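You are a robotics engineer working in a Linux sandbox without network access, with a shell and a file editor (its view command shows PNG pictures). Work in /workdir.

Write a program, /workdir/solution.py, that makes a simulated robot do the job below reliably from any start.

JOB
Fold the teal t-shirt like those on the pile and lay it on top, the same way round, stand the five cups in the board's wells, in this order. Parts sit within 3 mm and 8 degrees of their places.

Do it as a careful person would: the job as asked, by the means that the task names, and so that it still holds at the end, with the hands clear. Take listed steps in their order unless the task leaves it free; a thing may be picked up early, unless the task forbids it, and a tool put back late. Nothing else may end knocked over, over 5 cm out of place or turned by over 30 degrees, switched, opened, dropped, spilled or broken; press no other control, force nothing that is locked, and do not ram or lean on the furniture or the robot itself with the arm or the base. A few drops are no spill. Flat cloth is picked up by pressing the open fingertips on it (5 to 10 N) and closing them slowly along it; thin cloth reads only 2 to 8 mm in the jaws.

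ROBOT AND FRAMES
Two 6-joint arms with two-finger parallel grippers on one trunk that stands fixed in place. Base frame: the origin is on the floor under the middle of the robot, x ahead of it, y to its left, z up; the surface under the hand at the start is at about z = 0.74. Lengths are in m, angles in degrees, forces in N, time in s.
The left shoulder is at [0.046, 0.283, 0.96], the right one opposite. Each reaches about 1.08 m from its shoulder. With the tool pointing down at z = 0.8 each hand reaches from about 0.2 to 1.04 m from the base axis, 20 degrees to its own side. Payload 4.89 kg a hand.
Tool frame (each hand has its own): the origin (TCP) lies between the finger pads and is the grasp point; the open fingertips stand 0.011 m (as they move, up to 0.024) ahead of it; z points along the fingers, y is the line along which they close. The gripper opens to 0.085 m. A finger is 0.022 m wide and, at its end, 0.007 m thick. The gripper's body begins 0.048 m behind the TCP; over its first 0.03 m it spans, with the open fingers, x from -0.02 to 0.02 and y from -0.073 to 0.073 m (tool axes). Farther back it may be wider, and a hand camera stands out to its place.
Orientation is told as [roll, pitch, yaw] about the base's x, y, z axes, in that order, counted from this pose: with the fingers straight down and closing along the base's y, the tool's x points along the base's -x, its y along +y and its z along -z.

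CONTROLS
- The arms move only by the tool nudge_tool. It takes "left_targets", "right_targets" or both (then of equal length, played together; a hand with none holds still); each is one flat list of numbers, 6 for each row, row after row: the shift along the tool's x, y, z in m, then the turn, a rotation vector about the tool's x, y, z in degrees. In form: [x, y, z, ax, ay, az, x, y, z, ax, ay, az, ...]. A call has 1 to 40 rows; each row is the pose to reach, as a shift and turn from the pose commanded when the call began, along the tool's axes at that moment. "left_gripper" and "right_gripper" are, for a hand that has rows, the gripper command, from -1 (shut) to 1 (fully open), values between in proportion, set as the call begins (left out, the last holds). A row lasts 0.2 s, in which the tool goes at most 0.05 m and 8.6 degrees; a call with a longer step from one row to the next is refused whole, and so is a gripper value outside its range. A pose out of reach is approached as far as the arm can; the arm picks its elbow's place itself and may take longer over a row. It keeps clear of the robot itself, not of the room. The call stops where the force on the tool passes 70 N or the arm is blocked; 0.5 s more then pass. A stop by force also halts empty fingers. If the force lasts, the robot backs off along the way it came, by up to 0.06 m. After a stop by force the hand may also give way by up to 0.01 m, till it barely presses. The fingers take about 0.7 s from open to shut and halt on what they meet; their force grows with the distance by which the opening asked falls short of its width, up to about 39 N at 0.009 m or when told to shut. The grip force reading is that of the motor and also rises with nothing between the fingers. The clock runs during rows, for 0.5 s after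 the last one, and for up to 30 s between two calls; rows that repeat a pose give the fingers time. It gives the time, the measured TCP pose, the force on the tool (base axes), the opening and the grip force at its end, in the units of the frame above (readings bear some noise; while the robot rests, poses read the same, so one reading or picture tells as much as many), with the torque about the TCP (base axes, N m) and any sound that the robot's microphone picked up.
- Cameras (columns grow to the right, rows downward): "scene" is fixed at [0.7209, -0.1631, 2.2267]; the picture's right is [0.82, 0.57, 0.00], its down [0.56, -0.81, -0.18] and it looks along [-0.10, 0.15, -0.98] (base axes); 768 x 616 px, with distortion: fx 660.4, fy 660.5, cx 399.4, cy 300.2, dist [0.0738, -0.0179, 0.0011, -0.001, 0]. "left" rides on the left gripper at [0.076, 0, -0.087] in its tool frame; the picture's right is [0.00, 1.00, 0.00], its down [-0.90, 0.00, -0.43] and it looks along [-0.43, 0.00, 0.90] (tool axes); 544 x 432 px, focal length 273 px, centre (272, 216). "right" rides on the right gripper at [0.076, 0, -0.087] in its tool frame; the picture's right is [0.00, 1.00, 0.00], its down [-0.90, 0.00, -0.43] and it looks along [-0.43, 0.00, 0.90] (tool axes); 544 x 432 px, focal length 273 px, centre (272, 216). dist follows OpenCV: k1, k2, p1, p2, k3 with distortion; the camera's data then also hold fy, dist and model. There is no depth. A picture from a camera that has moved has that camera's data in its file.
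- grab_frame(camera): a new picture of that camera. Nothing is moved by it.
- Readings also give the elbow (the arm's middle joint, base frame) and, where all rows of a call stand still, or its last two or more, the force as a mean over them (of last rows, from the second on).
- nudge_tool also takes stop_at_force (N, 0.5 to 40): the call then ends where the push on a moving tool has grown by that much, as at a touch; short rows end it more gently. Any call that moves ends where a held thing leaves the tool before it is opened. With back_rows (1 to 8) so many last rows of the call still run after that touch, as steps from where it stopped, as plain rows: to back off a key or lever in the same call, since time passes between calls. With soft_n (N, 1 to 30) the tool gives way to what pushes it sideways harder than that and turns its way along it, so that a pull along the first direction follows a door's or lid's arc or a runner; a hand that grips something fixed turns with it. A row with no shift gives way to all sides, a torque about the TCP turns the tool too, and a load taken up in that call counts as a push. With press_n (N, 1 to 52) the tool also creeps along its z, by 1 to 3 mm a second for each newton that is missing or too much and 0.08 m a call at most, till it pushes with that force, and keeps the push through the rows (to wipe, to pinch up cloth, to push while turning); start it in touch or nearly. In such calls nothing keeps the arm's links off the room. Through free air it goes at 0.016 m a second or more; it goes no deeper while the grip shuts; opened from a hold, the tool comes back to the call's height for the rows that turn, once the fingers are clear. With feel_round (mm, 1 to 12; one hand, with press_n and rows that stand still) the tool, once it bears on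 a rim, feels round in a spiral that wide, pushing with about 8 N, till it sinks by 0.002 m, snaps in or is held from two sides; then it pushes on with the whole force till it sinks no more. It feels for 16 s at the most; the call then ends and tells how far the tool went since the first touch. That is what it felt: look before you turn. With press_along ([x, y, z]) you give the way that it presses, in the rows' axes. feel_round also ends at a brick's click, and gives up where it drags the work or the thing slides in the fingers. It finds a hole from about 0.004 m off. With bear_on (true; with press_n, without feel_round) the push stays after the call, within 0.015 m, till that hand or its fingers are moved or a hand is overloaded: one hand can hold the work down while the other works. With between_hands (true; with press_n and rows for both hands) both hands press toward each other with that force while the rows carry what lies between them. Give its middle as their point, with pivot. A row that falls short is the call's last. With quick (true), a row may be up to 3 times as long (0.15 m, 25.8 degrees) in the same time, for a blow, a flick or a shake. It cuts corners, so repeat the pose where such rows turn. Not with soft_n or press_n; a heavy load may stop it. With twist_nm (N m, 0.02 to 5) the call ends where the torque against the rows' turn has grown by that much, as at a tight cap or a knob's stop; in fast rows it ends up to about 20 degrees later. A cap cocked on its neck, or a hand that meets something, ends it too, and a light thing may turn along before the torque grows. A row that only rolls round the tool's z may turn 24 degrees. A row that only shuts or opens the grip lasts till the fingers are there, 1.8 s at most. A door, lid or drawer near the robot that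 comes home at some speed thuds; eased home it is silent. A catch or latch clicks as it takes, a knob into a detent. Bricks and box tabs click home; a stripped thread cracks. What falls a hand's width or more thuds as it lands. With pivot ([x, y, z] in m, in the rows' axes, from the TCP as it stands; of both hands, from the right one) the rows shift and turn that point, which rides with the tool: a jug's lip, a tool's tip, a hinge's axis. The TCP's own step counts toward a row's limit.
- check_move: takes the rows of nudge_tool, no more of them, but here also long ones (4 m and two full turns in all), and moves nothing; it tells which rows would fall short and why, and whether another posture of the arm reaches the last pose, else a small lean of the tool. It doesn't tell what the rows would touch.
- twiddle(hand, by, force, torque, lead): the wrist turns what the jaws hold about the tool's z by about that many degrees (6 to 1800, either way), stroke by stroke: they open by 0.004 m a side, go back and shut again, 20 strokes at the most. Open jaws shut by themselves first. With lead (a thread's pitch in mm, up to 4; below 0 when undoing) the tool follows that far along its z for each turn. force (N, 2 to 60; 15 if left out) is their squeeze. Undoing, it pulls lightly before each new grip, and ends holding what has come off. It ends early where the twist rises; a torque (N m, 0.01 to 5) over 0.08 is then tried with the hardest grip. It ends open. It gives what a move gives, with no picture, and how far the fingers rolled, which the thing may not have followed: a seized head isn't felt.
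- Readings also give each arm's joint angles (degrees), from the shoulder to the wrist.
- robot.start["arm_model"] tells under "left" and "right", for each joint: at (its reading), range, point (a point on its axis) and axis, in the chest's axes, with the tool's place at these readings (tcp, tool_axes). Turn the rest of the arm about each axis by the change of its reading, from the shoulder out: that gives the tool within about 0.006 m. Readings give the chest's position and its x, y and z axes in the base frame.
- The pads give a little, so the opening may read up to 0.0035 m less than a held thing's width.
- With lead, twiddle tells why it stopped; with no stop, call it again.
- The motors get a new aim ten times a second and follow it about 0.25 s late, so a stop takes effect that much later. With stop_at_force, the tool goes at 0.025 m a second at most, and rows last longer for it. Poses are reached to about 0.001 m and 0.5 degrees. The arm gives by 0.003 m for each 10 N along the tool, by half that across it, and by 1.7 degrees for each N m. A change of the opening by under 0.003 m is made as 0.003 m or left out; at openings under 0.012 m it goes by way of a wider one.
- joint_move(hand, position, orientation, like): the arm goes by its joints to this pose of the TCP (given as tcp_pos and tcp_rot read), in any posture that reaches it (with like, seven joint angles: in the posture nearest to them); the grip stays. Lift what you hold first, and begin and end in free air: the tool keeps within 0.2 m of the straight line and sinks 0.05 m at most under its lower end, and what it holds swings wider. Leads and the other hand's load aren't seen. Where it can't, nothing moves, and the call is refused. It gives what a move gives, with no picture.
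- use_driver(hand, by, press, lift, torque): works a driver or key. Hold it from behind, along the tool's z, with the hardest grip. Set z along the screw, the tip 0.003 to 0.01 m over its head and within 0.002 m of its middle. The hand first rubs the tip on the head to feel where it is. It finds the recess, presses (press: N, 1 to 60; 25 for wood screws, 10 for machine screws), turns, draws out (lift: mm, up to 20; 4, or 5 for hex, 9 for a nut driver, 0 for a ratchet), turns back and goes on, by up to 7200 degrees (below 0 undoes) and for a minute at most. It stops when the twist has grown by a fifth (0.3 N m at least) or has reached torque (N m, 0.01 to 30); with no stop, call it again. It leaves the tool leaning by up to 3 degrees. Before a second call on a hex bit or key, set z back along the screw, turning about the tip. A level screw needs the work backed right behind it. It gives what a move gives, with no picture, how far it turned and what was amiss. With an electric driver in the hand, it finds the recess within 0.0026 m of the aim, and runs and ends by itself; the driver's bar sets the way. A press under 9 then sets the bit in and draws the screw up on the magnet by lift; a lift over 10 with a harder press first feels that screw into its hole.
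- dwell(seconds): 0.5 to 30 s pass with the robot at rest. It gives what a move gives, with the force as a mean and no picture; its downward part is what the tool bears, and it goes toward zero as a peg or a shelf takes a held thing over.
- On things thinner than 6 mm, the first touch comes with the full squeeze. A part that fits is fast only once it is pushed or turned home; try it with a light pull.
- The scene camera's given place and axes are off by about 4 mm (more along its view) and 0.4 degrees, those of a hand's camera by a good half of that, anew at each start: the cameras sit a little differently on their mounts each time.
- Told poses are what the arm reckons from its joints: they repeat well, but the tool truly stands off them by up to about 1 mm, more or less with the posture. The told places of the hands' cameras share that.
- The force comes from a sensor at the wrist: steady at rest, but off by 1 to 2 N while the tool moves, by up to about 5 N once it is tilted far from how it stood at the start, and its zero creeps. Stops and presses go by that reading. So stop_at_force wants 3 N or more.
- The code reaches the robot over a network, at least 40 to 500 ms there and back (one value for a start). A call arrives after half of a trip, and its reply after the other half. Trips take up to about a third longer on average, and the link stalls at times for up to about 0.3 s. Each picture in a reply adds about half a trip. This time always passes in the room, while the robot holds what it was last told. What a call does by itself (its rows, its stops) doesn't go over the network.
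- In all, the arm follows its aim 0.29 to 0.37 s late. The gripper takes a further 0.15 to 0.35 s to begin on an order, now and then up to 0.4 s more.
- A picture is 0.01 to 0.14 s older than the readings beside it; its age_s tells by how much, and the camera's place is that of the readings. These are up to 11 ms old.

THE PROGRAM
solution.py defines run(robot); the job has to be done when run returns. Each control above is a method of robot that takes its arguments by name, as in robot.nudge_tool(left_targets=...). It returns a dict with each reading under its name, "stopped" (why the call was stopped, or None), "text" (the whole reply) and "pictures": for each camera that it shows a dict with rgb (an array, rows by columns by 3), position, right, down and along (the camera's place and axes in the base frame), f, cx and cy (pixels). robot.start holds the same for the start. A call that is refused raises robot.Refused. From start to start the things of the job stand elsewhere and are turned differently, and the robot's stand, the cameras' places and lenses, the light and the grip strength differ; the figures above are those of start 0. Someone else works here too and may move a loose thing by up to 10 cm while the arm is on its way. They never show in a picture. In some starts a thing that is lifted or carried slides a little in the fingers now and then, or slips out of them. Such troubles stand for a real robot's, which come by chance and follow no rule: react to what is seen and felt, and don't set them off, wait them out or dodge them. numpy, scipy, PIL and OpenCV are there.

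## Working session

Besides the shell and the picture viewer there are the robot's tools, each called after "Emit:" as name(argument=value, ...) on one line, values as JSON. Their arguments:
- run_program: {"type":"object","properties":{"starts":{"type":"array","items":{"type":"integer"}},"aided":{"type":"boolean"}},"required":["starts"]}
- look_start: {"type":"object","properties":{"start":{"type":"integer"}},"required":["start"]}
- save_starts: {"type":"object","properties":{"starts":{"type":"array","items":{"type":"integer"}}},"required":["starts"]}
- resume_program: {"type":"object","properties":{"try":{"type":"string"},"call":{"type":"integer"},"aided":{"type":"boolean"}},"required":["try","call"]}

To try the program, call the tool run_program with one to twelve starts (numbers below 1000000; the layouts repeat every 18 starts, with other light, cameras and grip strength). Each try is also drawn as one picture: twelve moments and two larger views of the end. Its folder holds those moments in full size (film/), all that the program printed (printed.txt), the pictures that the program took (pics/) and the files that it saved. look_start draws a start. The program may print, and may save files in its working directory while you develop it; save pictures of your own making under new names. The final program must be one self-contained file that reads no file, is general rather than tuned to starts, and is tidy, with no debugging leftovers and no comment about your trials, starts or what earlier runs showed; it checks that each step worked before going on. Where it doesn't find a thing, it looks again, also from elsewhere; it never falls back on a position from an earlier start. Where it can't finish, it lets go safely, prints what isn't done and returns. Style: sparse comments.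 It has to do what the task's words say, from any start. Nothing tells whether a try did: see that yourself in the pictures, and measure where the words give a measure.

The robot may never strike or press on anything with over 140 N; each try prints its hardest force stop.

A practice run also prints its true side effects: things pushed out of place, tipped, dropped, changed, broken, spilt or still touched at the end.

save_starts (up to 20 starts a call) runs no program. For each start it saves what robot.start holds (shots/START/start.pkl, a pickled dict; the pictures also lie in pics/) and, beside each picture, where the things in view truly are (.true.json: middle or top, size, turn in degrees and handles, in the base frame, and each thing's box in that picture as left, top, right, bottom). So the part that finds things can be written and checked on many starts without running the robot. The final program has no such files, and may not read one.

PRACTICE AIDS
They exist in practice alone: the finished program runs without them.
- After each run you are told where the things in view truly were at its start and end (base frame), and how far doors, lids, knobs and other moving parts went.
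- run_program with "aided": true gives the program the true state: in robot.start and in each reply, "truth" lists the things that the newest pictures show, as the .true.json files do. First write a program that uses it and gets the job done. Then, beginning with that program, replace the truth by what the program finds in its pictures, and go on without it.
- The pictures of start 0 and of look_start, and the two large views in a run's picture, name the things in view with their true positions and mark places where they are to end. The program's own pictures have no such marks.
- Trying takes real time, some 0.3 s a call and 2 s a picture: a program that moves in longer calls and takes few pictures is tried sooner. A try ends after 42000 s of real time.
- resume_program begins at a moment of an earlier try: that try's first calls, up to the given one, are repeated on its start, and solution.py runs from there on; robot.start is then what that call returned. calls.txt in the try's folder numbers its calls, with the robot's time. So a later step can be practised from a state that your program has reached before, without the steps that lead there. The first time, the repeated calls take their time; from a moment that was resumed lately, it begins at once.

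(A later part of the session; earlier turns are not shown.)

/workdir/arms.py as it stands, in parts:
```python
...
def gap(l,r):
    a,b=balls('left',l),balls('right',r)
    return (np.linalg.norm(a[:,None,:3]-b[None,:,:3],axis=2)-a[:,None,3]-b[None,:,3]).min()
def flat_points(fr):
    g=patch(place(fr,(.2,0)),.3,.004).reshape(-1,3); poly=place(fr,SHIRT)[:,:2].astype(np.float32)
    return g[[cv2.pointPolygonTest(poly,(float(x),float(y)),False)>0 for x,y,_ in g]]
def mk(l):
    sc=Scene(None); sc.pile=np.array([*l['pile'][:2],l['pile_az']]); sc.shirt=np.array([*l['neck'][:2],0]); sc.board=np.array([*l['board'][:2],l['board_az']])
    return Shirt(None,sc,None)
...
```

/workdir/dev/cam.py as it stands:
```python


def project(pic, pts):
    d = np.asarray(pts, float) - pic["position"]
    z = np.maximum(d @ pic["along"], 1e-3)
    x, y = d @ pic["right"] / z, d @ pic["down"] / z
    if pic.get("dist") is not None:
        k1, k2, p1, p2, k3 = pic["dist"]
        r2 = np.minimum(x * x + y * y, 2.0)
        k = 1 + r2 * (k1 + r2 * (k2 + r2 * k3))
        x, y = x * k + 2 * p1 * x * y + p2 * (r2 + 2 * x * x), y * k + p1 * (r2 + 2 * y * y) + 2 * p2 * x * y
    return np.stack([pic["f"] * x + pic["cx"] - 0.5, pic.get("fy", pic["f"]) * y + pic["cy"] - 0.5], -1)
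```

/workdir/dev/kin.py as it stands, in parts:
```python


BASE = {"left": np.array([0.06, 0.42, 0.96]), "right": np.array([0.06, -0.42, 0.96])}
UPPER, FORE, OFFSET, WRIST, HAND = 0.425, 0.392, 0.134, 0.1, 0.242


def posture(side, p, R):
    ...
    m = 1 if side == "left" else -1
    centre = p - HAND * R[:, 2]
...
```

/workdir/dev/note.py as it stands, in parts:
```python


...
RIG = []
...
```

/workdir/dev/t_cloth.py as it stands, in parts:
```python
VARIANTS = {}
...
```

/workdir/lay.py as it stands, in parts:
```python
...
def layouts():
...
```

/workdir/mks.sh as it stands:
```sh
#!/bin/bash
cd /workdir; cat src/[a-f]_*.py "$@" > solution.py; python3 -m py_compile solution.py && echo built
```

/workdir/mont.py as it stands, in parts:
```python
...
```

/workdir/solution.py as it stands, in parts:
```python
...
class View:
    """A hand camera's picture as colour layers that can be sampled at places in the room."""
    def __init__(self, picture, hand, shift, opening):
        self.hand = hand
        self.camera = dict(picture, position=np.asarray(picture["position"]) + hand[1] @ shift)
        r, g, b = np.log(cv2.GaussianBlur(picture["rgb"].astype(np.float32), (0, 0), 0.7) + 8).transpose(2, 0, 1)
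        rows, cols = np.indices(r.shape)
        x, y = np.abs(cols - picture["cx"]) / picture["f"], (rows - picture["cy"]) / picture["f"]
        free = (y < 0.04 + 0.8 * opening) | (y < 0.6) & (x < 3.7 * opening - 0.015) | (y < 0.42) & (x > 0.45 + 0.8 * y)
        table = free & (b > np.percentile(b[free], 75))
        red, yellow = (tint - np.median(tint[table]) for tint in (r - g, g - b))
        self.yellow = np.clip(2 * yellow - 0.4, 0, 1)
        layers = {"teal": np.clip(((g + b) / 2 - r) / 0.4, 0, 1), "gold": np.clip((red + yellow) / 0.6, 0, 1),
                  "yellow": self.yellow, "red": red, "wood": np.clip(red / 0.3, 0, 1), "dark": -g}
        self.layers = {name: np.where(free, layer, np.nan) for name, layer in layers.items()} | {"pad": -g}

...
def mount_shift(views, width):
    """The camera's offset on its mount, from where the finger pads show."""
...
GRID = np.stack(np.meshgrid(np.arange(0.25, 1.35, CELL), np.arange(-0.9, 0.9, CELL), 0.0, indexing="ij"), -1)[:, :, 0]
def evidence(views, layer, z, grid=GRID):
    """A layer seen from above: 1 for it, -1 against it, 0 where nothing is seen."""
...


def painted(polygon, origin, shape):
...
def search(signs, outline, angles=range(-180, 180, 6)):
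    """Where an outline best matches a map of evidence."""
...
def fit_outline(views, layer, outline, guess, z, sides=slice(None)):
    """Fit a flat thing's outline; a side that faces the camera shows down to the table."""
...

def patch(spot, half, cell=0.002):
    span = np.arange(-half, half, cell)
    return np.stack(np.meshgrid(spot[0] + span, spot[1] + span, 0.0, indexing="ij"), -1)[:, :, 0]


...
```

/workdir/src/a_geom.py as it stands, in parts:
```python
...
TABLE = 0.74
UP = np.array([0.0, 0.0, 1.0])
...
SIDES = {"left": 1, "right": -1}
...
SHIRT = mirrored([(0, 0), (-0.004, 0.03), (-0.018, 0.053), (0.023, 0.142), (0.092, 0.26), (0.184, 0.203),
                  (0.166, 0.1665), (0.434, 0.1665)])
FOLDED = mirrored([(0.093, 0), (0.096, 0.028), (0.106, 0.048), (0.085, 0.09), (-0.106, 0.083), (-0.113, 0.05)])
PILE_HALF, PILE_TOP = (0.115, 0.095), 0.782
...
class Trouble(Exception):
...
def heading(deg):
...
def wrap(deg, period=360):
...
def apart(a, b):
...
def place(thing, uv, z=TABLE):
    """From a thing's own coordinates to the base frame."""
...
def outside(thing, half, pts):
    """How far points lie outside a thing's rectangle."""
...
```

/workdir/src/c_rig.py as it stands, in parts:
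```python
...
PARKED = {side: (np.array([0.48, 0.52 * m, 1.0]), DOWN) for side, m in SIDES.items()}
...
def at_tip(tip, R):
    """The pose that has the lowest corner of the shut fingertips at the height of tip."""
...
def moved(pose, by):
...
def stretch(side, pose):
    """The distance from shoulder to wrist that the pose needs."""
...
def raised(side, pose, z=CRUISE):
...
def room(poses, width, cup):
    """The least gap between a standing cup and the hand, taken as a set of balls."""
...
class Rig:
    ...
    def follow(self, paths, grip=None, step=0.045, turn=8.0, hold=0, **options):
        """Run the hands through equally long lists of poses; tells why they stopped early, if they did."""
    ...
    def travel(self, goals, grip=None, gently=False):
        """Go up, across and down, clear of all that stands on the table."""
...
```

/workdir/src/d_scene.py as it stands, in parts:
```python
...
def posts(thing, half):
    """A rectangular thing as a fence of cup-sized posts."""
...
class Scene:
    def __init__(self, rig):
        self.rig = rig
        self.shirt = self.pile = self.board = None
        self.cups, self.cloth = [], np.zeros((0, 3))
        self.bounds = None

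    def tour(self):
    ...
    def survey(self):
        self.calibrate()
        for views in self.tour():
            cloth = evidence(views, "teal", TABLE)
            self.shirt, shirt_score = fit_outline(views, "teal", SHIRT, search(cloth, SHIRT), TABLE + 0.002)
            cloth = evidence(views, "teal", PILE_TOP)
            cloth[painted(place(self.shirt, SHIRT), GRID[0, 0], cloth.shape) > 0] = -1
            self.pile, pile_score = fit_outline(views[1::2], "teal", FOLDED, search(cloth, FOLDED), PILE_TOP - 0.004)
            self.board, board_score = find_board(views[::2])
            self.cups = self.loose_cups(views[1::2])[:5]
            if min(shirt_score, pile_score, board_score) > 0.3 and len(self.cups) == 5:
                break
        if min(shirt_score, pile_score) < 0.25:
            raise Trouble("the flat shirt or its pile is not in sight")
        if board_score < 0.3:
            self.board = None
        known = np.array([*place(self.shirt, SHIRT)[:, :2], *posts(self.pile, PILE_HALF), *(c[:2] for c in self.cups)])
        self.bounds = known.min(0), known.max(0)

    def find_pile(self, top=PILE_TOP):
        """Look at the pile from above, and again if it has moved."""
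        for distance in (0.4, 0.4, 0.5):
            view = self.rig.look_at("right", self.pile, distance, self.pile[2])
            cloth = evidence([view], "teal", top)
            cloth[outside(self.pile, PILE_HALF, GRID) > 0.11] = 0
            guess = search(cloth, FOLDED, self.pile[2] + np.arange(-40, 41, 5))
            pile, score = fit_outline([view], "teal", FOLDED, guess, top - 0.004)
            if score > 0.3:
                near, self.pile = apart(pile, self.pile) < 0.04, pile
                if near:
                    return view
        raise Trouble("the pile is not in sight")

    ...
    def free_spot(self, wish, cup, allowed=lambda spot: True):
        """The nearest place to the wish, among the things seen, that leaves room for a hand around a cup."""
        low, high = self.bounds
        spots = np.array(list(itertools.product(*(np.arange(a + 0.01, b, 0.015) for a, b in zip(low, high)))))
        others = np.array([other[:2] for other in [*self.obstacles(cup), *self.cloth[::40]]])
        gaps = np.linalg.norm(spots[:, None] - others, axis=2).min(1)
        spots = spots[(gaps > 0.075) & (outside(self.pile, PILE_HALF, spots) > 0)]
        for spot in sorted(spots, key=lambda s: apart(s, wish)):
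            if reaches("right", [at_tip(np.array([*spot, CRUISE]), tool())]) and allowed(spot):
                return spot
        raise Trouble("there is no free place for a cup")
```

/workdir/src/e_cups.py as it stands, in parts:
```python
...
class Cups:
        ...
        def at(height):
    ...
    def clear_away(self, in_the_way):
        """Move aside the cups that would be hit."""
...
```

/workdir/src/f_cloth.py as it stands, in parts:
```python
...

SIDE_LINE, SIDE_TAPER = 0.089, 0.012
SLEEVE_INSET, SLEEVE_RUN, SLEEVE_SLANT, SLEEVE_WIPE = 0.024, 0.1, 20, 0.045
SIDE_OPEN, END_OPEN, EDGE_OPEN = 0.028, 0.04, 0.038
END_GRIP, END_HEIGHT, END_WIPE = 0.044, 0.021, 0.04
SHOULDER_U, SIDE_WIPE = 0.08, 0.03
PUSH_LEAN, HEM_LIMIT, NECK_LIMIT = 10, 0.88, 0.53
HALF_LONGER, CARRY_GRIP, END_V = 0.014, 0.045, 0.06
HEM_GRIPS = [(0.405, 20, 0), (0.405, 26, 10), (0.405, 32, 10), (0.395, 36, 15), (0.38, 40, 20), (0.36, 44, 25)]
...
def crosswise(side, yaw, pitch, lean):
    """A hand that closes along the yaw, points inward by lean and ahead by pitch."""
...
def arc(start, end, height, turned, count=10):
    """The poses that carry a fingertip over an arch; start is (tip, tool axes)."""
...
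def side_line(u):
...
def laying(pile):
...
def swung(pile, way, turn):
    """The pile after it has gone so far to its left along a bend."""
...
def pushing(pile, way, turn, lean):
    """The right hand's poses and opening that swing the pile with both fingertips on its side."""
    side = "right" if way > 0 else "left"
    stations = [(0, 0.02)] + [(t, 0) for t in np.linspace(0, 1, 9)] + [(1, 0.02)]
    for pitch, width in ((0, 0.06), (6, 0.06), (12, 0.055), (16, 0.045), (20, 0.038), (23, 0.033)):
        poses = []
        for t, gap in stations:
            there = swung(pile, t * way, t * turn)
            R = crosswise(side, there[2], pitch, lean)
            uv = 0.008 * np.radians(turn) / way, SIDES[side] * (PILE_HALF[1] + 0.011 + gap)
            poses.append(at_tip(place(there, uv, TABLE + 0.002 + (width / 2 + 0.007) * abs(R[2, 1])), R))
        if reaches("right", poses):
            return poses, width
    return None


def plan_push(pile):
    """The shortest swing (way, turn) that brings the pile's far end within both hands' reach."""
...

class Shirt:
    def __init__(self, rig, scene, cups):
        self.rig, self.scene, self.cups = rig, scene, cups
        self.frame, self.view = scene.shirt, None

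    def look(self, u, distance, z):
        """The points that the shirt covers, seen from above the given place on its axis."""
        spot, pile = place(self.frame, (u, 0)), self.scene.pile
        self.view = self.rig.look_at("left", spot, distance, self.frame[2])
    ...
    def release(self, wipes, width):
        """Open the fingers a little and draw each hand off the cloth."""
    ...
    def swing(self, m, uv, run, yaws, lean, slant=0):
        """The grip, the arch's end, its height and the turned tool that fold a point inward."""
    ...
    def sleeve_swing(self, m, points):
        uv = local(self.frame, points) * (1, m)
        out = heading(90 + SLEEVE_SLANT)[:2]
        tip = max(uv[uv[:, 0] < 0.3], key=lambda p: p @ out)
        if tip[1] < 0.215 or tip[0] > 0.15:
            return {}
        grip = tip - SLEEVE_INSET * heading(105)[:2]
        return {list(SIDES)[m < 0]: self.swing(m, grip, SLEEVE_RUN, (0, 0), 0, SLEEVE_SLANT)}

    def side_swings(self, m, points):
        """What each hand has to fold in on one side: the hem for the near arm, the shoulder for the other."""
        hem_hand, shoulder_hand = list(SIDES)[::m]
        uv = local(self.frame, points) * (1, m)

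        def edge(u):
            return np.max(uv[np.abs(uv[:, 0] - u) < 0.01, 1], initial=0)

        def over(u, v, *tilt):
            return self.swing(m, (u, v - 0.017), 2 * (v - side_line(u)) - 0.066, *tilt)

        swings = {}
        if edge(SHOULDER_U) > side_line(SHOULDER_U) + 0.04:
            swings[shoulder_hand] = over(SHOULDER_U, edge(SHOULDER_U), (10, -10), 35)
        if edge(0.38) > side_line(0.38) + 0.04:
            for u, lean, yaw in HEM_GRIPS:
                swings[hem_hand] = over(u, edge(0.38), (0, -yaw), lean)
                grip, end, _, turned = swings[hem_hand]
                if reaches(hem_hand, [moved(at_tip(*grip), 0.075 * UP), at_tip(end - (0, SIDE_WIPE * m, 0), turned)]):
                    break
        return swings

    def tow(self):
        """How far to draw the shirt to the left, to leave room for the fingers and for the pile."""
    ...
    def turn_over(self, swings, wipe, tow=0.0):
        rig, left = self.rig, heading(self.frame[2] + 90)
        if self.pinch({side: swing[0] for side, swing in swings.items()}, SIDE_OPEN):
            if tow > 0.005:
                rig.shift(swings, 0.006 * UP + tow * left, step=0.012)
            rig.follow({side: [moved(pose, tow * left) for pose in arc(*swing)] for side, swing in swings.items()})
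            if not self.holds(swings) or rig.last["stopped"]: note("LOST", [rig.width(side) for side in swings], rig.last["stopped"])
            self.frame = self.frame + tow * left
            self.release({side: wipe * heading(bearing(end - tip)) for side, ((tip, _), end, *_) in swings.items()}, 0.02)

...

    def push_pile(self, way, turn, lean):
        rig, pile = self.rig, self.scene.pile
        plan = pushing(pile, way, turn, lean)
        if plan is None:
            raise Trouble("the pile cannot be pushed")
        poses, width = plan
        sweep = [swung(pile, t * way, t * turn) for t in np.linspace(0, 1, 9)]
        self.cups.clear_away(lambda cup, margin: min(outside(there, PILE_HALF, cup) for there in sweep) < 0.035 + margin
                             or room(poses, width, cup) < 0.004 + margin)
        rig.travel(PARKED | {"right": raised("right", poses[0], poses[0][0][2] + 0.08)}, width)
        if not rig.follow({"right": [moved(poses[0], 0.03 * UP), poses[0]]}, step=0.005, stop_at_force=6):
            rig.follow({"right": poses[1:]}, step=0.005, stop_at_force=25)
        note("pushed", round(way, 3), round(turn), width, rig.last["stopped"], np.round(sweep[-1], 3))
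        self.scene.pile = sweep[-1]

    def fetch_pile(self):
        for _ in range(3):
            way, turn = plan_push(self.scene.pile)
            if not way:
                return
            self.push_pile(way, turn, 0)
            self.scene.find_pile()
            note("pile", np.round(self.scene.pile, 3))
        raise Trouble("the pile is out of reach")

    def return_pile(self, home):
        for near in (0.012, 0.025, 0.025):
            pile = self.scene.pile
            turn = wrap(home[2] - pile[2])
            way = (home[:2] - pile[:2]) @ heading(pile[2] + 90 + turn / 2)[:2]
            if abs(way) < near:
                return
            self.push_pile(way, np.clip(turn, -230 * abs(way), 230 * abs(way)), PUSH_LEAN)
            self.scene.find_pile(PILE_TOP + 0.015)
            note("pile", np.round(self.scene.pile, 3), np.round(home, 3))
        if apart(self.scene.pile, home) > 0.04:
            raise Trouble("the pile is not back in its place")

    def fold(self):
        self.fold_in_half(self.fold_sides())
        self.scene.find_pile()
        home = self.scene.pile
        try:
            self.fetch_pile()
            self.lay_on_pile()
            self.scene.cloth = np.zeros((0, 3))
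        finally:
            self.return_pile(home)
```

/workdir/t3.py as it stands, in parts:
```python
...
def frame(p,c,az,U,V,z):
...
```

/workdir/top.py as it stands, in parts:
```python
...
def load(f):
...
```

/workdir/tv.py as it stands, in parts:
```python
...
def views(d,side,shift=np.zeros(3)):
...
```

View /workdir/v/a.jpg

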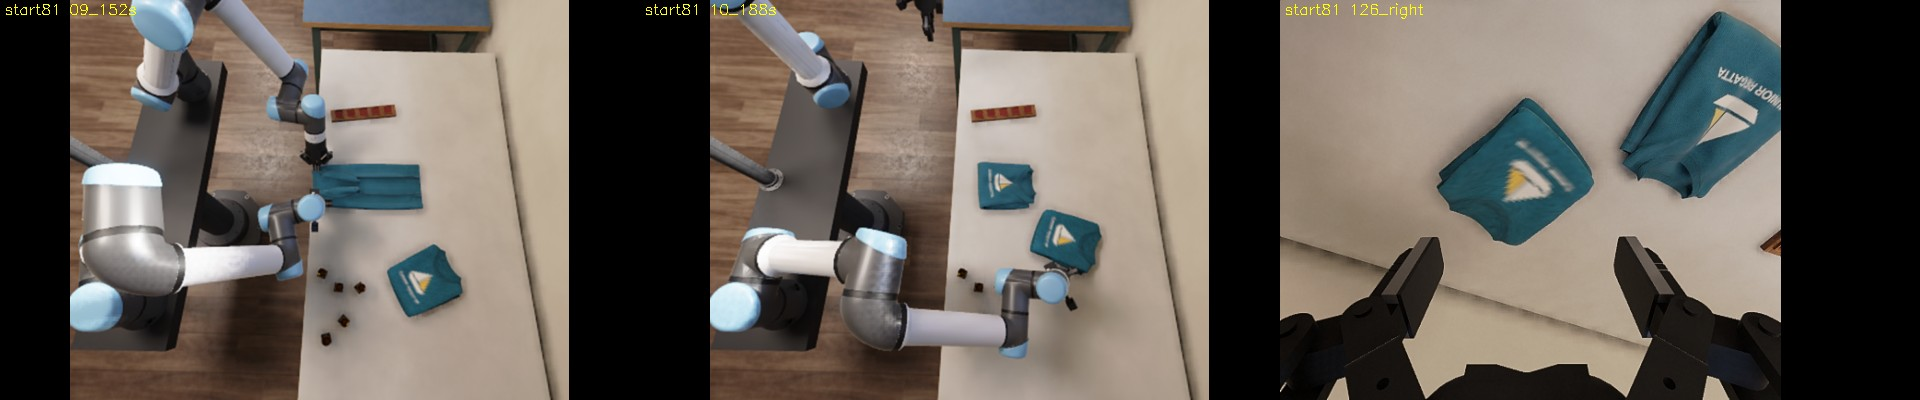

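```bash
cd /workdir && cat > t14.py <<'EOF'
from lay import layouts
import glob,time
for f in sorted(glob.glob('src/[a-f]_*.py')): exec(open(f).read())
rng=np.random.default_rng(0)
for k,l in layouts().items():
    P=np.array([*l['pile'][:2],l['pile_az']]); out=[]
    for i in range(5):
        Q=P+(rng.normal(0,1,3)*[.005,.005,2] if i else 0)
        try:
            w,t=plan_push(Q); out.append(f'{w:.2f}/{t:.0f}'+(f'/{pushing(Q,w,t,0)[1]}/{pushing(swung(Q,w,t),-w,-t,10)[1]}' if w else ''))
        except Trouble: out.append('X')
    lay=laying(P)
    print(k,P.round(2),*out, [np.round([stretch(s,p) for p in lay[s]],2).max() for s in lay], np.argmax([stretch('left',p) for p in lay['left']]))
EOF
python3 t14.py; python3 - <<'EOF'
import re
for s in (73,89):
    print(open(f'/workdir/runs/023_start{s}/calls.txt').read().count('\n'))
EOF
```

```text
0 [ 0.87 -0.24 12.  ] 0.00/0 0.00/0 0.00/0 0.00/0 0.00/0 [np.float64(0.78), np.float64(0.65)] 1
1 [ 0.81 -0.36 13.  ] 0.03/0/0.06/0.06 0.02/0/0.06/0.06 0.03/0/0.06/0.06 0.03/0/0.06/0.06 0.04/0/0.06/0.06 [np.float64(0.81), np.float64(0.59)] 1
2 [ 0.97 -0.35  4.  ] 0.18/20/0.055/0.055 0.18/29/0.045/0.045 0.17/27/0.055/0.055 0.17/27/0.055/0.055 0.18/20/0.055/0.055 [np.float64(0.93), np.float64(0.74)] 1
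3 [ 0.82 -0.27  1.  ] 0.00/0 0.00/0 0.00/0 0.00/0 0.00/0 [np.float64(0.76), np.float64(0.57)] 1
4 [ 0.8  -0.16  0.  ] 0.00/0 0.00/0 0.00/0 0.00/0 0.00/0 [np.float64(0.68), np.float64(0.56)] 1
5 [ 0.82 -0.3  -8.  ] 0.00/0 0.00/0 0.00/0 0.00/0 0.00/0 [np.float64(0.79), np.float64(0.55)] 1
6 [ 0.95 -0.36  4.  ] 0.16/18/0.06/0.06 0.17/10/0.06/0.06 0.16/10/0.06/0.06 0.15/24/0.055/0.055 0.16/26/0.055/0.055 [np.float64(0.92), np.float64(0.72)] 1
7 [ 0.93 -0.24  1.  ] 0.05/6/0.06/0.055 0.04/4/0.06/0.055 0.05/10/0.06/0.055 0.04/8/0.06/0.045 0.04/6/0.06/0.055 [np.float64(0.83), np.float64(0.68)] 1
8 [ 0.91 -0.34 13.  ] 0.10/0/0.06/0.06 0.10/6/0.06/0.06 0.09/0/0.06/0.06 0.10/0/0.06/0.06 0.09/5/0.06/0.06 [np.float64(0.87), np.float64(0.7)] 1
9 [ 0.99 -0.3  27.  ] 0.14/0/0.033/0.06 0.13/0/0.038/0.06 0.14/0/0.033/0.06 0.14/-8/0.033/0.06 0.14/-8/0.033/0.06 [np.float64(0.91), np.float64(0.81)] 1
10 [ 0.96 -0.34  8.  ] 0.15/17/0.055/0.06 0.15/17/0.055/0.06 0.15/9/0.06/0.06 0.14/15/0.06/0.06 0.15/9/0.06/0.06 [np.float64(0.91), np.float64(0.74)] 1
11 [ 0.82 -0.22  0.  ] 0.00/0 0.00/0 0.00/0 0.00/0 0.00/0 [np.float64(0.73), np.float64(0.57)] 1
12 [ 0.89 -0.34 -8.  ] 0.10/16/0.06/0.06 0.11/23/0.06/0.06 0.10/16/0.06/0.06 0.10/16/0.06/0.06 0.10/21/0.06/0.06 [np.float64(0.87), np.float64(0.62)] 1
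13 [ 0.81 -0.28 26.  ] 0.00/0 0.00/0 0.00/0 0.00/0 0.00/0 [np.float64(0.76), np.float64(0.62)] 1
14 [  0.95  -0.41 -19.  ] 0.23/48/0.045/0.033 0.23/48/0.045/0.033 0.22/46/0.045/0.033 0.26/42/0.045/0.033 0.24/50/0.045/0.033 [np.float64(0.98), np.float64(0.66)] 1
15 [ 0.9  -0.37 20.  ] 0.11/0/0.06/0.06 0.11/0/0.06/0.06 0.11/0/0.06/0.06 0.10/0/0.06/0.06 0.12/0/0.06/0.06 [np.float64(0.89), np.float64(0.7)] 1
16 [ 0.85 -0.28  4.  ] 0.00/0 0.00/0 0.00/0 0.00/0 0.00/0 [np.float64(0.79), np.float64(0.6)] 1
17 [ 0.81 -0.39  9.  ] 0.06/0/0.06/0.06 0.06/0/0.06/0.06 0.05/0/0.06/0.06 0.05/0/0.06/0.06 0.06/0/0.06/0.06 [np.float64(0.84), np.float64(0.59)] 1
41
40
```

```bash
cd /workdir && cat tv.py | head -40; head -c 600 runs/023_start73/pics/005_left.json; ls runs/023_start73/pics | head -24 | tr '\n' ' '
```

```text
import sys,time
from top import load
from lay import layouts
import glob
exec(open('src/a_geom.py').read()); exec(open('src/b_view.py').read())
def hand_of(p):
    A=np.array([[0,1,0],[-.903,0,-.4297],[-.4297,0,.903]]).T
    R=np.array([p['right'],p['down'],p['along']]).T@A.T
    R=Rotation.from_matrix(R).as_matrix()
    return p['position']-R@[0.076,0,-0.0863],R
def views(d,side,shift=np.zeros(3)):
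    out=[]
    for f in sorted(glob.glob(f'{d}/pics/*_{side}.png')):
        p=load(f); out.append(View(p,hand_of(p),shift,0.085))
    return out
{"position": [0.7197, 0.4204, 1.1899], "right": [0.0027, 1.0, -0.0038], "down": [0.9685, -0.0017, 0.2493], "along": [0.2493, -0.0043, -0.9685], "f": 273.1, "cx": 272.0, "cy": 216.0, "age_s": 0.052}000_left.json 000_left.png 000_right.json 000_right.png 000_scene.json 000_scene.png 002_left.json 002_left.png 003_right.json 003_right.png 005_left.json 005_left.png 006_right.json 006_right.png 009_left.json 009_left.png 010_right.json 010_right.png 013_left.json 013_left.png 016_left.json 016_left.png 029_left.json 029_left.png 
```

```bash
cd /workdir && cat > off.py <<'EOF'
# offline helpers: replay the survey on saved pictures
import sys,time,glob,os
from top import load
from lay import layouts
for f in sorted(glob.glob('/workdir/src/[a-f]_*.py')): exec(open(f).read())
note=lambda *a:None
def hand_of(p):
    A=np.array([[0,1,0],[-.903,0,-.4297],[-.4297,0,.903]]).T
    R=np.array([p['right'],p['down'],p['along']]).T@A.T
    R=Rotation.from_matrix(R).as_matrix()
    return p['position']-R@[0.076,0,-0.0863],R
def view(f,shift=np.zeros(3),w=.085):
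    p=load(f); return View(p,hand_of(p),shift,w)
def mounts(d):
    out={}
    for s,fs in (('left',('000','002')),('right',('000','003'))):
        out[s]=mount_shift([view(f'{d}/pics/{n}_{s}.png') for n in fs],.0853)[0]
    return out
def survey_views(d):
    M=mounts(d)
    return [view(f'{d}/pics/{n}.png',M[n.split('_')[1]]) for n in ('005_left','006_right','009_left','010_right')],M
L=layouts()
EOF
cat > t15.py <<'EOF'
exec(open('off.py').read())
for d in sorted(glob.glob('runs/02[123]_*')):
    k=int(d.split('start')[1])%18; views,M=survey_views(d)
    cloth=evidence(views,'teal',TABLE); shirt,ss=fit_outline(views,'teal',SHIRT,search(cloth,SHIRT),TABLE+.002)
    cloth=evidence(views,'teal',PILE_TOP); cloth[painted(place(shirt,SHIRT),GRID[0,0],cloth.shape)>0]=-1
    g=search(cloth,FOLDED); pile,ps=fit_outline(views[1::2],'teal',FOLDED,g,PILE_TOP-.004)
    p2,s2=fit_outline(views[1::2],'teal',FOLDED,np.add(g,(0,0,180)),PILE_TOP-.004)
    print(d[5:],k,np.round(pile-[*L[k]['pile'][:2],L[k]['pile_az']],3),round(ps,2),round(s2,2))
EOF
python3 t15.py
```

```text
021_start54 0 [-0.004 -0.003  0.078] 0.61 0.43
021_start56 2 [-0.004 -0.002 -0.38 ] 0.74 0.46
021_start58 4 [ 1.000e-03 -6.000e-03 -2.339e+00] 0.52 0.32
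021_start60 6 [-0.006 -0.     0.474] 0.73 0.42
021_start61 7 [-0.005 -0.003 -0.632] 0.68 0.5
021_start63 9 [-0.002 -0.001  0.417] 0.62 0.46
021_start67 13 [ 0.    -0.001  0.463] 0.63 0.4
021_start68 14 [-0.005 -0.    -0.247] 0.55 0.44
022_start75 3 [ 0.001 -0.001  0.178] 0.52 0.35
022_start77 5 [-0.004 -0.     0.635] 0.56 0.38
022_start84 12 [-0.005  0.001  0.563] 0.6 0.43
022_start86 14 [-0.004  0.003  0.862] 0.71 0.45
023_start72 0 [-0.002 -0.004  0.138] 0.58 0.42
023_start73 1 [-1.4000e-02 -5.0000e-03 -1.8214e+02] 0.43 0.67
023_start76 4 [-0.003 -0.002  0.583] 0.49 0.32
023_start79 7 [-0.003 -0.004 -1.653] 0.71 0.49
023_start80 8 [-0.005  0.     1.077] 0.7 0.44
023_start81 9 [-0.005 -0.003  0.641] 0.64 0.48
023_start83 11 [ 0.    -0.001  0.653] 0.5 0.46Traceback (most recent call last):
  File "/workdir/t15.py", line 3, in <module>
    k=int(d.split('start')[1])%18; views,M=survey_views(d)
                                           ~~~~~~~~~~~~^^^
  File "<string>", line 21, in survey_views
  File "<string>", line 13, in view
  File "/workdir/top.py", line 5, in load
    p={k:(np.array(v) if isinstance(v,list) else v) for k,v in json.load(open(f[:-4]+'.json')).items()}
                                                                         ~~~~^^^^^^^^^^^^^^^^
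FileNotFoundError: [Errno 2] No such file or directory: 'runs/023_start89/pics/005_left.json'
```

```bash
cd /workdir && python3 - <<'EOF'
s=open('off.py').read()
a=s.index('def mounts'); b=s.index('L=layouts')
s=s[:a]+'''def pics(d,side): return sorted(glob.glob(f'{d}/pics/*_{side}.png'))
def mounts(d):
    return {s:mount_shift([view(f) for f in pics(d,s)[:2]],.0853)[0] for s in SIDES}
def survey_views(d):
    M=mounts(d)
    return [view(pics(d,s)[i],M[s]) for i in (2,3) for s in SIDES],M
'''+s[b:]
open('off.py','w').write(s)

s=open('src/b_view.py').read()
s=s.replace('''def patch(spot''','''def fit_pile(views, guess, top, ways=(0, 180)):
    return max((fit_outline(views, "teal", FOLDED, np.add(guess, (0, 0, way)), top - 0.004) for way in ways),
               key=lambda found: found[1])


def patch(spot''')
open('src/b_view.py','w').write(s)

s=open('src/d_scene.py').read()
s=s.replace('''fit_outline(views[1::2], "teal", FOLDED, search(cloth, FOLDED), PILE_TOP - 0.004)''','''fit_pile(views[1::2], search(cloth, FOLDED), PILE_TOP)''')
s=s.replace('''        known = np.array([*place(self.shirt, SHIRT)[:, :2], *posts(self.pile, PILE_HALF), *(c[:2] for c in self.cups)])
        self.bounds = known.min(0), known.max(0)
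''','''        top = cv2.morphologyEx((evidence(views, "wood", TABLE) < -0.2).astype(np.uint8), cv2.MORPH_CLOSE, np.ones((25, 25)))
        inner = cv2.erode(top, np.ones((21, 21)), borderValue=0) * (GRID[..., 0] > self.shirt[0] - 0.02)
        self.table = GRID[::3, ::3][inner[::3, ::3] > 0]
''').replace("        self.bounds = None\n","        self.table = None\n")
s=s.replace('''            pile, score = fit_outline([view], "teal", FOLDED, guess, top - 0.004)
            if score > 0.3:
                near, self.pile = apart(pile, self.pile) < 0.04, pile
''','''            pile, score = fit_pile([view], guess, top, (0, 180) if top == PILE_TOP else (0,))
            if score > 0.3:
                near, self.pile = apart(pile, self.pile) < 0.04, np.array([*pile[:2], wrap(pile[2])])
''')
s=s.replace('''        low, high = self.bounds
        spots = np.array(list(itertools.product(*(np.arange(a + 0.01, b, 0.015) for a, b in zip(low, high)))))
''','''        spots = self.table[:, :2]
''').replace("among the things seen, that leaves","on the table, that leaves")
open('src/d_scene.py','w').write(s)
EOF
cat > t16.py <<'EOF'
exec(open('off.py').read())
ims=[]
for d in sorted(glob.glob('runs/02[123]_*'))[:20]:
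    k=int(d.split('start')[1])%18; views,M=survey_views(d)
    e=evidence(views, "wood", TABLE)
    top = cv2.morphologyEx((e < -0.2).astype(np.uint8), cv2.MORPH_CLOSE, np.ones((25, 25)))
    inner = cv2.erode(top, np.ones((21, 21)), borderValue=0) * (GRID[..., 0] > L[k]['neck'][0] - 0.02)
    rgb=np.zeros(e.shape+(3,),np.uint8); rgb[...,0]=(e+1)*100; rgb[...,1]=inner*150; rgb[...,2]=(e+1)*100
    im=rgb[::-1,::-1].copy(); cv2.putText(im,str(k),(3,14),0,.5,(255,255,255),1); ims.append(im)
cv2.imwrite('v/a.jpg',np.vstack([np.hstack(ims[i:i+4]) for i in range(0,20,4)]))
EOF
python3 t16.py
```

```text
(no output)
```

View /workdir/v/a.jpg

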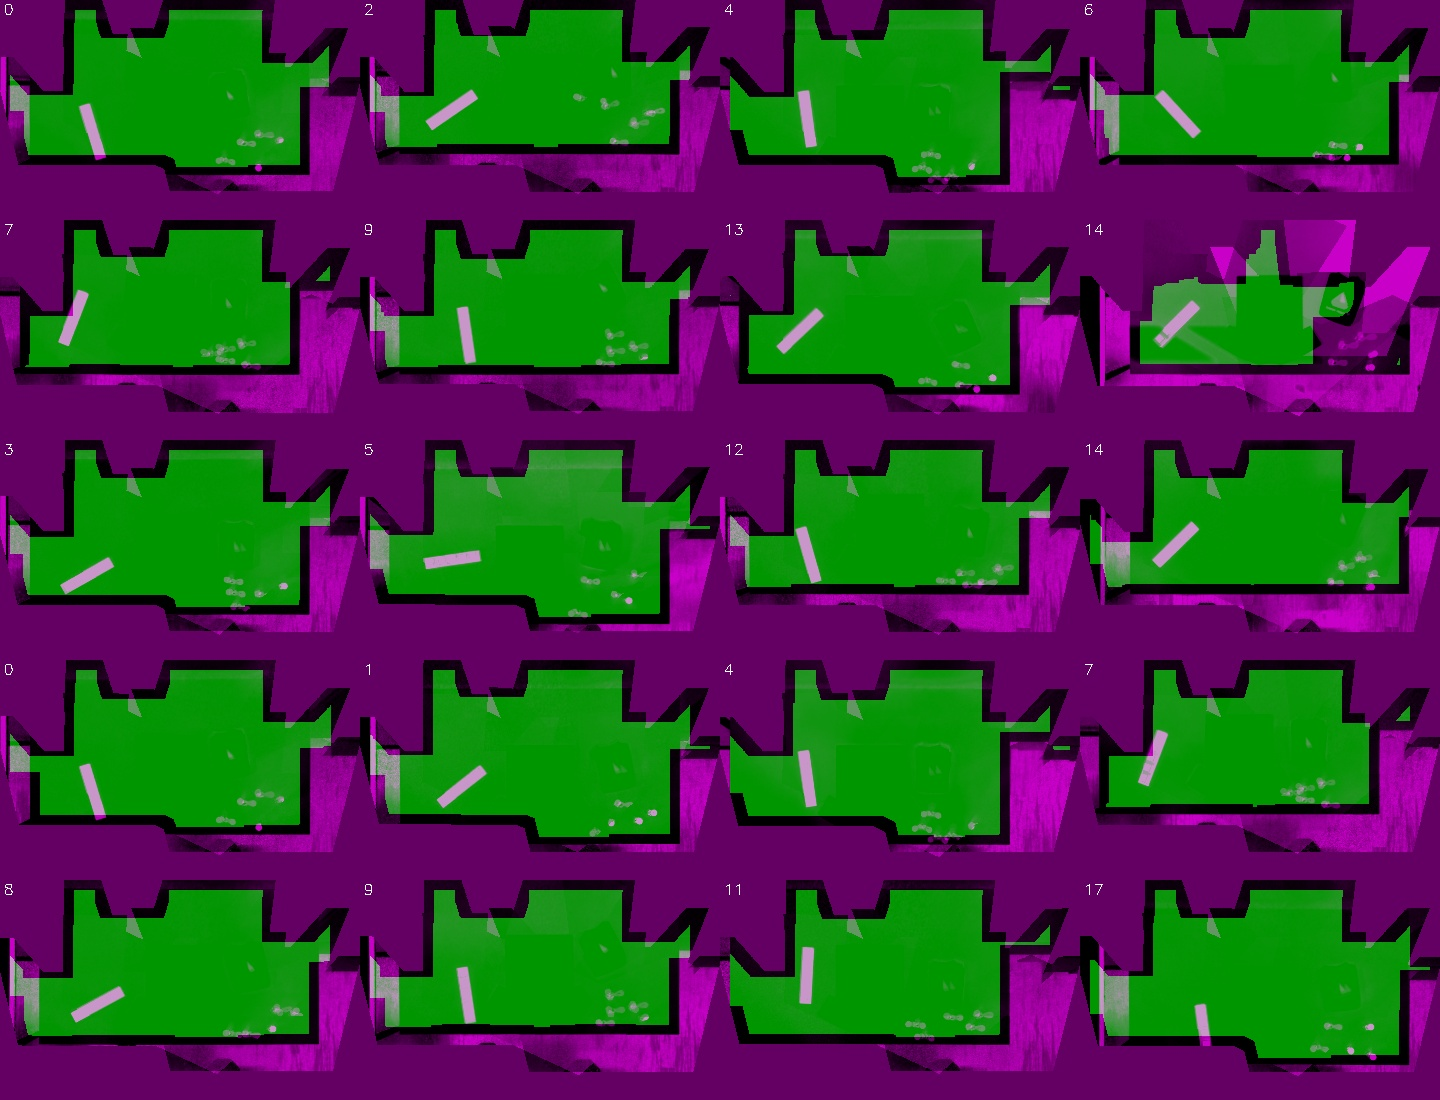

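```bash
cd /workdir && F=($(ls runs/021_start68/pics/*.png)); python3 mont.py v/a.jpg 4 300 ${F[5]} ${F[6]} ${F[7]} ${F[8]}; python3 - <<'EOF'
exec(open('off.py').read())
for d in sorted(glob.glob('runs/02[123]_*'))[:20]:
    views,M=survey_views(d); out=[]
    for v in views:
        t=v.at('red',patch((.9,0),.3,.01).reshape(-1,3)+TABLE*UP); te=v.at('teal',patch((.9,0),.3,.01).reshape(-1,3)+TABLE*UP)
        out.append(np.round(np.nanpercentile(t[te<.1],[10,50,90]),2).tolist())
    print(d[5:],*out)
EOF
```

```text
021_start54 [0.0, 0.01, 0.01] [-0.02, -0.0, 0.01] [-0.01, -0.0, 0.0] [-0.01, 0.0, 0.01]
021_start56 [-0.01, -0.0, 0.01] [-0.02, -0.01, 0.0] [-0.01, 0.0, 0.01] [-0.01, -0.0, 0.01]
021_start58 [0.02, 0.03, 0.03] [-0.01, 0.0, 0.02] [-0.01, 0.0, 0.01] [-0.01, 0.0, 0.02]
021_start60 [-0.0, 0.01, 0.03] [-0.01, -0.0, 0.01] [-0.0, 0.02, 0.02] [-0.01, 0.0, 0.01]
021_start61 [-0.02, -0.0, 0.02] [-0.04, -0.01, 0.08] [-0.02, 0.0, 0.01] [-0.03, -0.0, 0.01]
021_start63 [-0.01, 0.0, 0.02] [-0.02, -0.0, 0.0] [-0.02, 0.0, 0.01] [-0.01, -0.0, 0.01]
021_start67 [0.0, 0.02, 0.03] [-0.01, 0.0, 0.01] [-0.0, 0.02, 0.03] [-0.01, 0.0, 0.01]
021_start68 [0.01, 0.07, 0.1] [-0.04, 0.02, 0.03] [0.02, 0.08, 0.11] [0.35, 0.37, 0.37]
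022_start75 [-0.0, 0.01, 0.01] [-0.03, 0.0, 0.03] [-0.01, 0.0, 0.01] [-0.01, -0.0, 0.01]
022_start77 [0.0, 0.04, 0.05] [-0.01, 0.03, 0.07] [-0.0, 0.04, 0.06] [-0.02, 0.03, 0.04]
022_start84 [-0.02, -0.0, 0.03] [-0.03, -0.02, 0.0] [-0.02, 0.01, 0.03] [-0.02, -0.0, 0.01]
022_start86 [-0.01, -0.0, 0.01] [-0.01, -0.0, 0.0] [-0.01, 0.0, 0.01] [-0.01, -0.0, 0.01]
023_start72 [-0.0, 0.01, 0.01] [-0.01, -0.0, 0.01] [-0.01, 0.01, 0.01] [-0.01, 0.0, 0.01]
023_start73 [-0.0, 0.03, 0.05] [-0.0, 0.01, 0.03] [-0.01, 0.01, 0.02] [-0.01, 0.0, 0.01]
023_start76 [0.01, 0.01, 0.02] [-0.01, 0.0, 0.02] [-0.01, 0.01, 0.02] [-0.01, 0.0, 0.02]
023_start79 [-0.01, 0.0, 0.03] [-0.03, -0.01, 0.08] [-0.01, 0.02, 0.03] [-0.03, -0.0, 0.01]
023_start80 [-0.01, 0.01, 0.02] [-0.02, -0.01, 0.01] [-0.01, 0.0, 0.01] [-0.02, -0.01, 0.01]
023_start81 [-0.01, 0.0, 0.04] [-0.02, -0.01, 0.01] [-0.01, 0.02, 0.05] [-0.03, 0.0, 0.02]
023_start83 [0.01, 0.03, 0.04] [-0.02, -0.01, 0.01] [-0.01, 0.0, 0.02] [-0.02, 0.0, 0.02]
023_start89 [-0.0, 0.01, 0.02] [-0.01, 0.0, 0.01] [-0.0, 0.0, 0.01] [-0.01, -0.0, 0.01]
```

View /workdir/v/a.jpg

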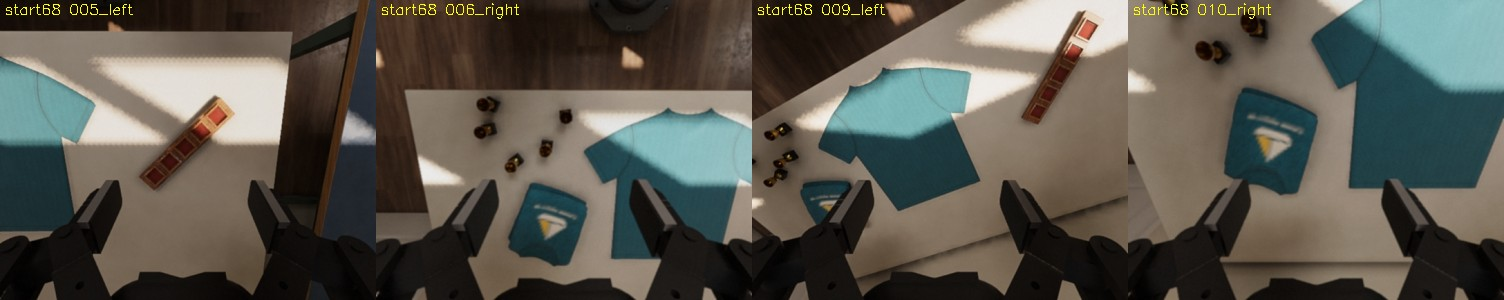

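```bash
cd /workdir && python3 - <<'EOF'
s=open('src/b_view.py').read()
s=s.replace('''        table = free & (b > np.percentile(b[free], 75))
''','''        teal = np.clip(((g + b) / 2 - r) / 0.4, 0, 1)
        plain = free & (teal <= np.percentile(teal[free], 10) + 0.15)
        table = plain & (b >= np.percentile(b[plain], 60))
''').replace('''{"teal": np.clip(((g + b) / 2 - r) / 0.4, 0, 1), "gold": np.clip((red + yellow) / 0.6, 0, 1),
                  "yellow": self.yellow, "red": red, "wood"''','''{"teal": teal, "gold": np.clip((red + yellow) / 0.6, 0, 1), "yellow": self.yellow,
                  "red": red, "wood"''')
open('src/b_view.py','w').write(s)

s=open('src/f_cloth.py').read()
s=s.replace("SIDE_LINE, SIDE_TAPER = 0.089, 0.012","SIDE_LINE, SIDE_TAPER = 0.085, 0.014\nSLEEVES_FIRST, TIP_ARCH, TIP_YAW, TIP_WIPE = True, 0.35, 10, 0.045")
s=s.replace("SIDE_OPEN, END_OPEN, EDGE_OPEN = 0.028, 0.04, 0.038","SIDE_OPEN, END_OPEN, EDGE_OPEN = 0.028, 0.028, 0.038")
s=s.replace("END_GRIP, END_HEIGHT, END_WIPE = 0.044, 0.021, 0.04","END_GRIP, END_HEIGHT, END_WIPE = 0.02, 0.015, 0.04")
s=s.replace("HALF_LONGER, CARRY_GRIP, END_V = 0.014, 0.045, 0.06","HALF_LONGER, CARRY_GRIP, END_V = 0.046, 0.045, 0.066")
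s=s.replace('''            R = crosswise(side, there[2], pitch, lean)
            uv = 0.008 * np.radians(turn) / way, SIDES''','''            R = crosswise(side, there[2] + 3 * SIDES[side], pitch, lean)
            uv = 0.003 + 0.0005 * pitch + 0.008 * np.radians(turn) / way, SIDES''')
s=s.replace('''class Shirt:''','''def plan_return(pile, home):
    def miss(swing):
        there = swung(pile, *swing)
        return np.hypot(apart(there, home), wrap(there[2] - home[2]) / 600)
    return min(((way, bend * way) for way in np.arange(-0.3, 0.1, 0.004) for bend in range(-210, 211, 30)), key=miss)


class Shirt:''')
a=s.index("    def push_pile"); b=s.index("    def fold(self)")
s=s[:a]+'''    def push_pile(self, way, turn, lean):
        """Push the pile one short stroke along a swing."""
        rig, pile = self.rig, self.scene.pile
        share = 1 / np.ceil(abs(way) / STROKE)
        plan = pushing(pile, share * way, share * turn, lean)
        if plan is None:
            raise Trouble("the pile cannot be pushed")
        poses, width = plan
        sweep = [swung(pile, t * way, t * turn) for t in np.linspace(0, 1, 9)]
        self.cups.clear_away(lambda cup, margin: min(outside(there, PILE_HALF, cup) for there in sweep) < 0.035 + margin
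                             or room(poses, width, cup) < 0.004 + margin)
        rig.travel(PARKED | {"right": raised("right", poses[0], poses[0][0][2] + 0.08)}, width)
        if not rig.follow({"right": [moved(poses[0], 0.03 * UP), poses[0]]}, step=0.005, stop_at_force=6):
            rig.follow({"right": poses[1:]}, step=0.005, stop_at_force=25)
        self.scene.pile = swung(pile, share * way, share * turn)
        note("push", round(way, 3), round(turn), width, rig.last["stopped"], np.round(self.scene.pile, 3))

    def fetch_pile(self):
        for _ in range(8):
            way, turn = plan_push(self.scene.pile)
            if not way:
                return
            self.push_pile(way, turn, 0)
            self.scene.find_pile()
            note("pile", np.round(self.scene.pile, 3))
        raise Trouble("the pile is out of reach")

    def return_pile(self, home):
        for _ in range(7):
            way, turn = plan_return(self.scene.pile, home)
            if abs(way) < 0.018:
                break
            self.push_pile(way, turn, PUSH_LEAN)
            self.scene.find_pile(PILE_TOP + 0.015)
            note("pile", np.round(self.scene.pile, 3))
        if apart(self.scene.pile, home) > 0.045:
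            raise Trouble("the pile is not back in its place")

'''+s[b:]
s=s.replace("PUSH_LEAN, HEM_LIMIT, NECK_LIMIT = 10, 0.88, 0.53","PUSH_LEAN, STROKE, HEM_LIMIT, NECK_LIMIT = 10, 0.065, 0.88, 0.53")
s=s.replace('''        if tip[1] < 0.215 or tip[0] > 0.15:''','''        if tip[1] < 0.215 or tip[0] > 0.15 or not SLEEVES_FIRST:''')
s=s.replace('''        if edge(0.38) > side_line(0.38) + 0.04:
''','''        if not SLEEVES_FIRST and swings:
            u, v = max(uv[uv[:, 0] < 0.3], key=lambda p: p[1])
            g, e, h, t = over(u + 0.006, v - 0.006, (TIP_YAW, -TIP_YAW), 35)
            swings[shoulder_hand] = g, e, h * TIP_ARCH / 0.35, t
        if edge(0.38) > side_line(0.38) + 0.04:
''')
s=s.replace('''self.release({side: wipe * heading(''','''self.release({side: (TIP_WIPE if apart(end, tip) > 0.2 else wipe) * heading(''')
open('src/f_cloth.py','w').write(s)
EOF
cat > dev/var.py <<'EOF'
for s in (93, 94): VARIANTS[s] = dict(SLEEVES_FIRST=False)
for s in (95, 103): VARIANTS[s] = dict(SLEEVES_FIRST=False, TIP_ARCH=0.45, TIP_YAW=20, TIP_WIPE=0.055)
EOF
./mks.sh dev/note.py dev/t_cloth.py dev/var.py; cat > t13.py <<'EOF'
exec(open('arms.py').read().split("if __name__")[0])
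note=lambda *a:None
SLEEVES_FIRST=False
for TIP_YAW in (10,20):
 for k,l in layouts().items():
    sh=mk(l); sh.frame[0]-=np.clip(sh.frame[0]-.53,0,.05); row=[]; tow=sh.tow()
    for m in (1,-1):
        pts=flat_points(sh.frame)
        sw=sh.side_swings(m,pts); P={s:[moved(at_tip(*sw[s][0]),.075*UP),at_tip(*sw[s][0])]+[moved(p,np.array([0,tow*(m>0),0])) for p in arc(*sw[s])] for s in sw}
        g=[gap(a,b) for a,b in zip(P['left'],P['right'])]
        row.append((round(float(min(g)),3),round(float(max(stretch(s,p) for s in P for p in P[s])),2)))
        sh.frame=sh.frame+(0,.012+tow,0)
    print(k,row,end='; ')
 print()
EOF
python3 t13.py
```

```text
built
0 [(0.054, 0.73), (0.036, 0.77)]; 1 [(0.057, 0.71), (0.058, 0.72)]; 2 [(0.031, 0.76), (0.014, 0.78)]; 3 [(0.055, 0.74), (0.06, 0.78)]; 4 [(0.053, 0.76), (0.042, 0.77)]; 5 [(0.055, 0.69), (0.061, 0.74)]; 6 [(0.056, 0.75), (0.058, 0.77)]; 7 [(0.024, 0.77), (-0.025, 0.76)]; 8 [(0.057, 0.76), (0.057, 0.76)]; 9 [(0.031, 0.76), (0.014, 0.78)]; 10 [(0.031, 0.77), (0.014, 0.77)]; 11 [(0.033, 0.78), (-0.001, 0.77)]; 12 [(0.042, 0.78), (0.014, 0.78)]; 13 [(0.048, 0.74), (0.038, 0.78)]; 14 [(0.012, 0.75), (-0.003, 0.76)]; 15 [(0.057, 0.76), (0.057, 0.76)]; 16 [(0.056, 0.75), (0.058, 0.77)]; 17 [(0.058, 0.72), (0.056, 0.7)]; 
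0 [(0.052, 0.73), (0.034, 0.77)]; 1 [(0.054, 0.71), (0.055, 0.72)]; 2 [(0.028, 0.76), (0.011, 0.78)]; 3 [(0.052, 0.74), (0.057, 0.78)]; 4 [(0.05, 0.74), (0.04, 0.77)]; 5 [(0.052, 0.69), (0.058, 0.74)]; 6 [(0.053, 0.75), (0.055, 0.77)]; 7 [(0.043, 0.77), (-0.026, 0.76)]; 8 [(0.054, 0.76), (0.054, 0.76)]; 9 [(0.028, 0.76), (0.011, 0.78)]; 10 [(0.029, 0.77), (0.011, 0.77)]; 11 [(0.043, 0.77), (-0.004, 0.77)]; 12 [(0.052, 0.78), (0.012, 0.78)]; 13 [(0.051, 0.72), (0.035, 0.78)]; 14 [(0.01, 0.75), (-0.006, 0.76)]; 15 [(0.054, 0.76), (0.054, 0.76)]; 16 [(0.053, 0.75), (0.055, 0.77)]; 17 [(0.056, 0.72), (0.054, 0.7)]; 
```

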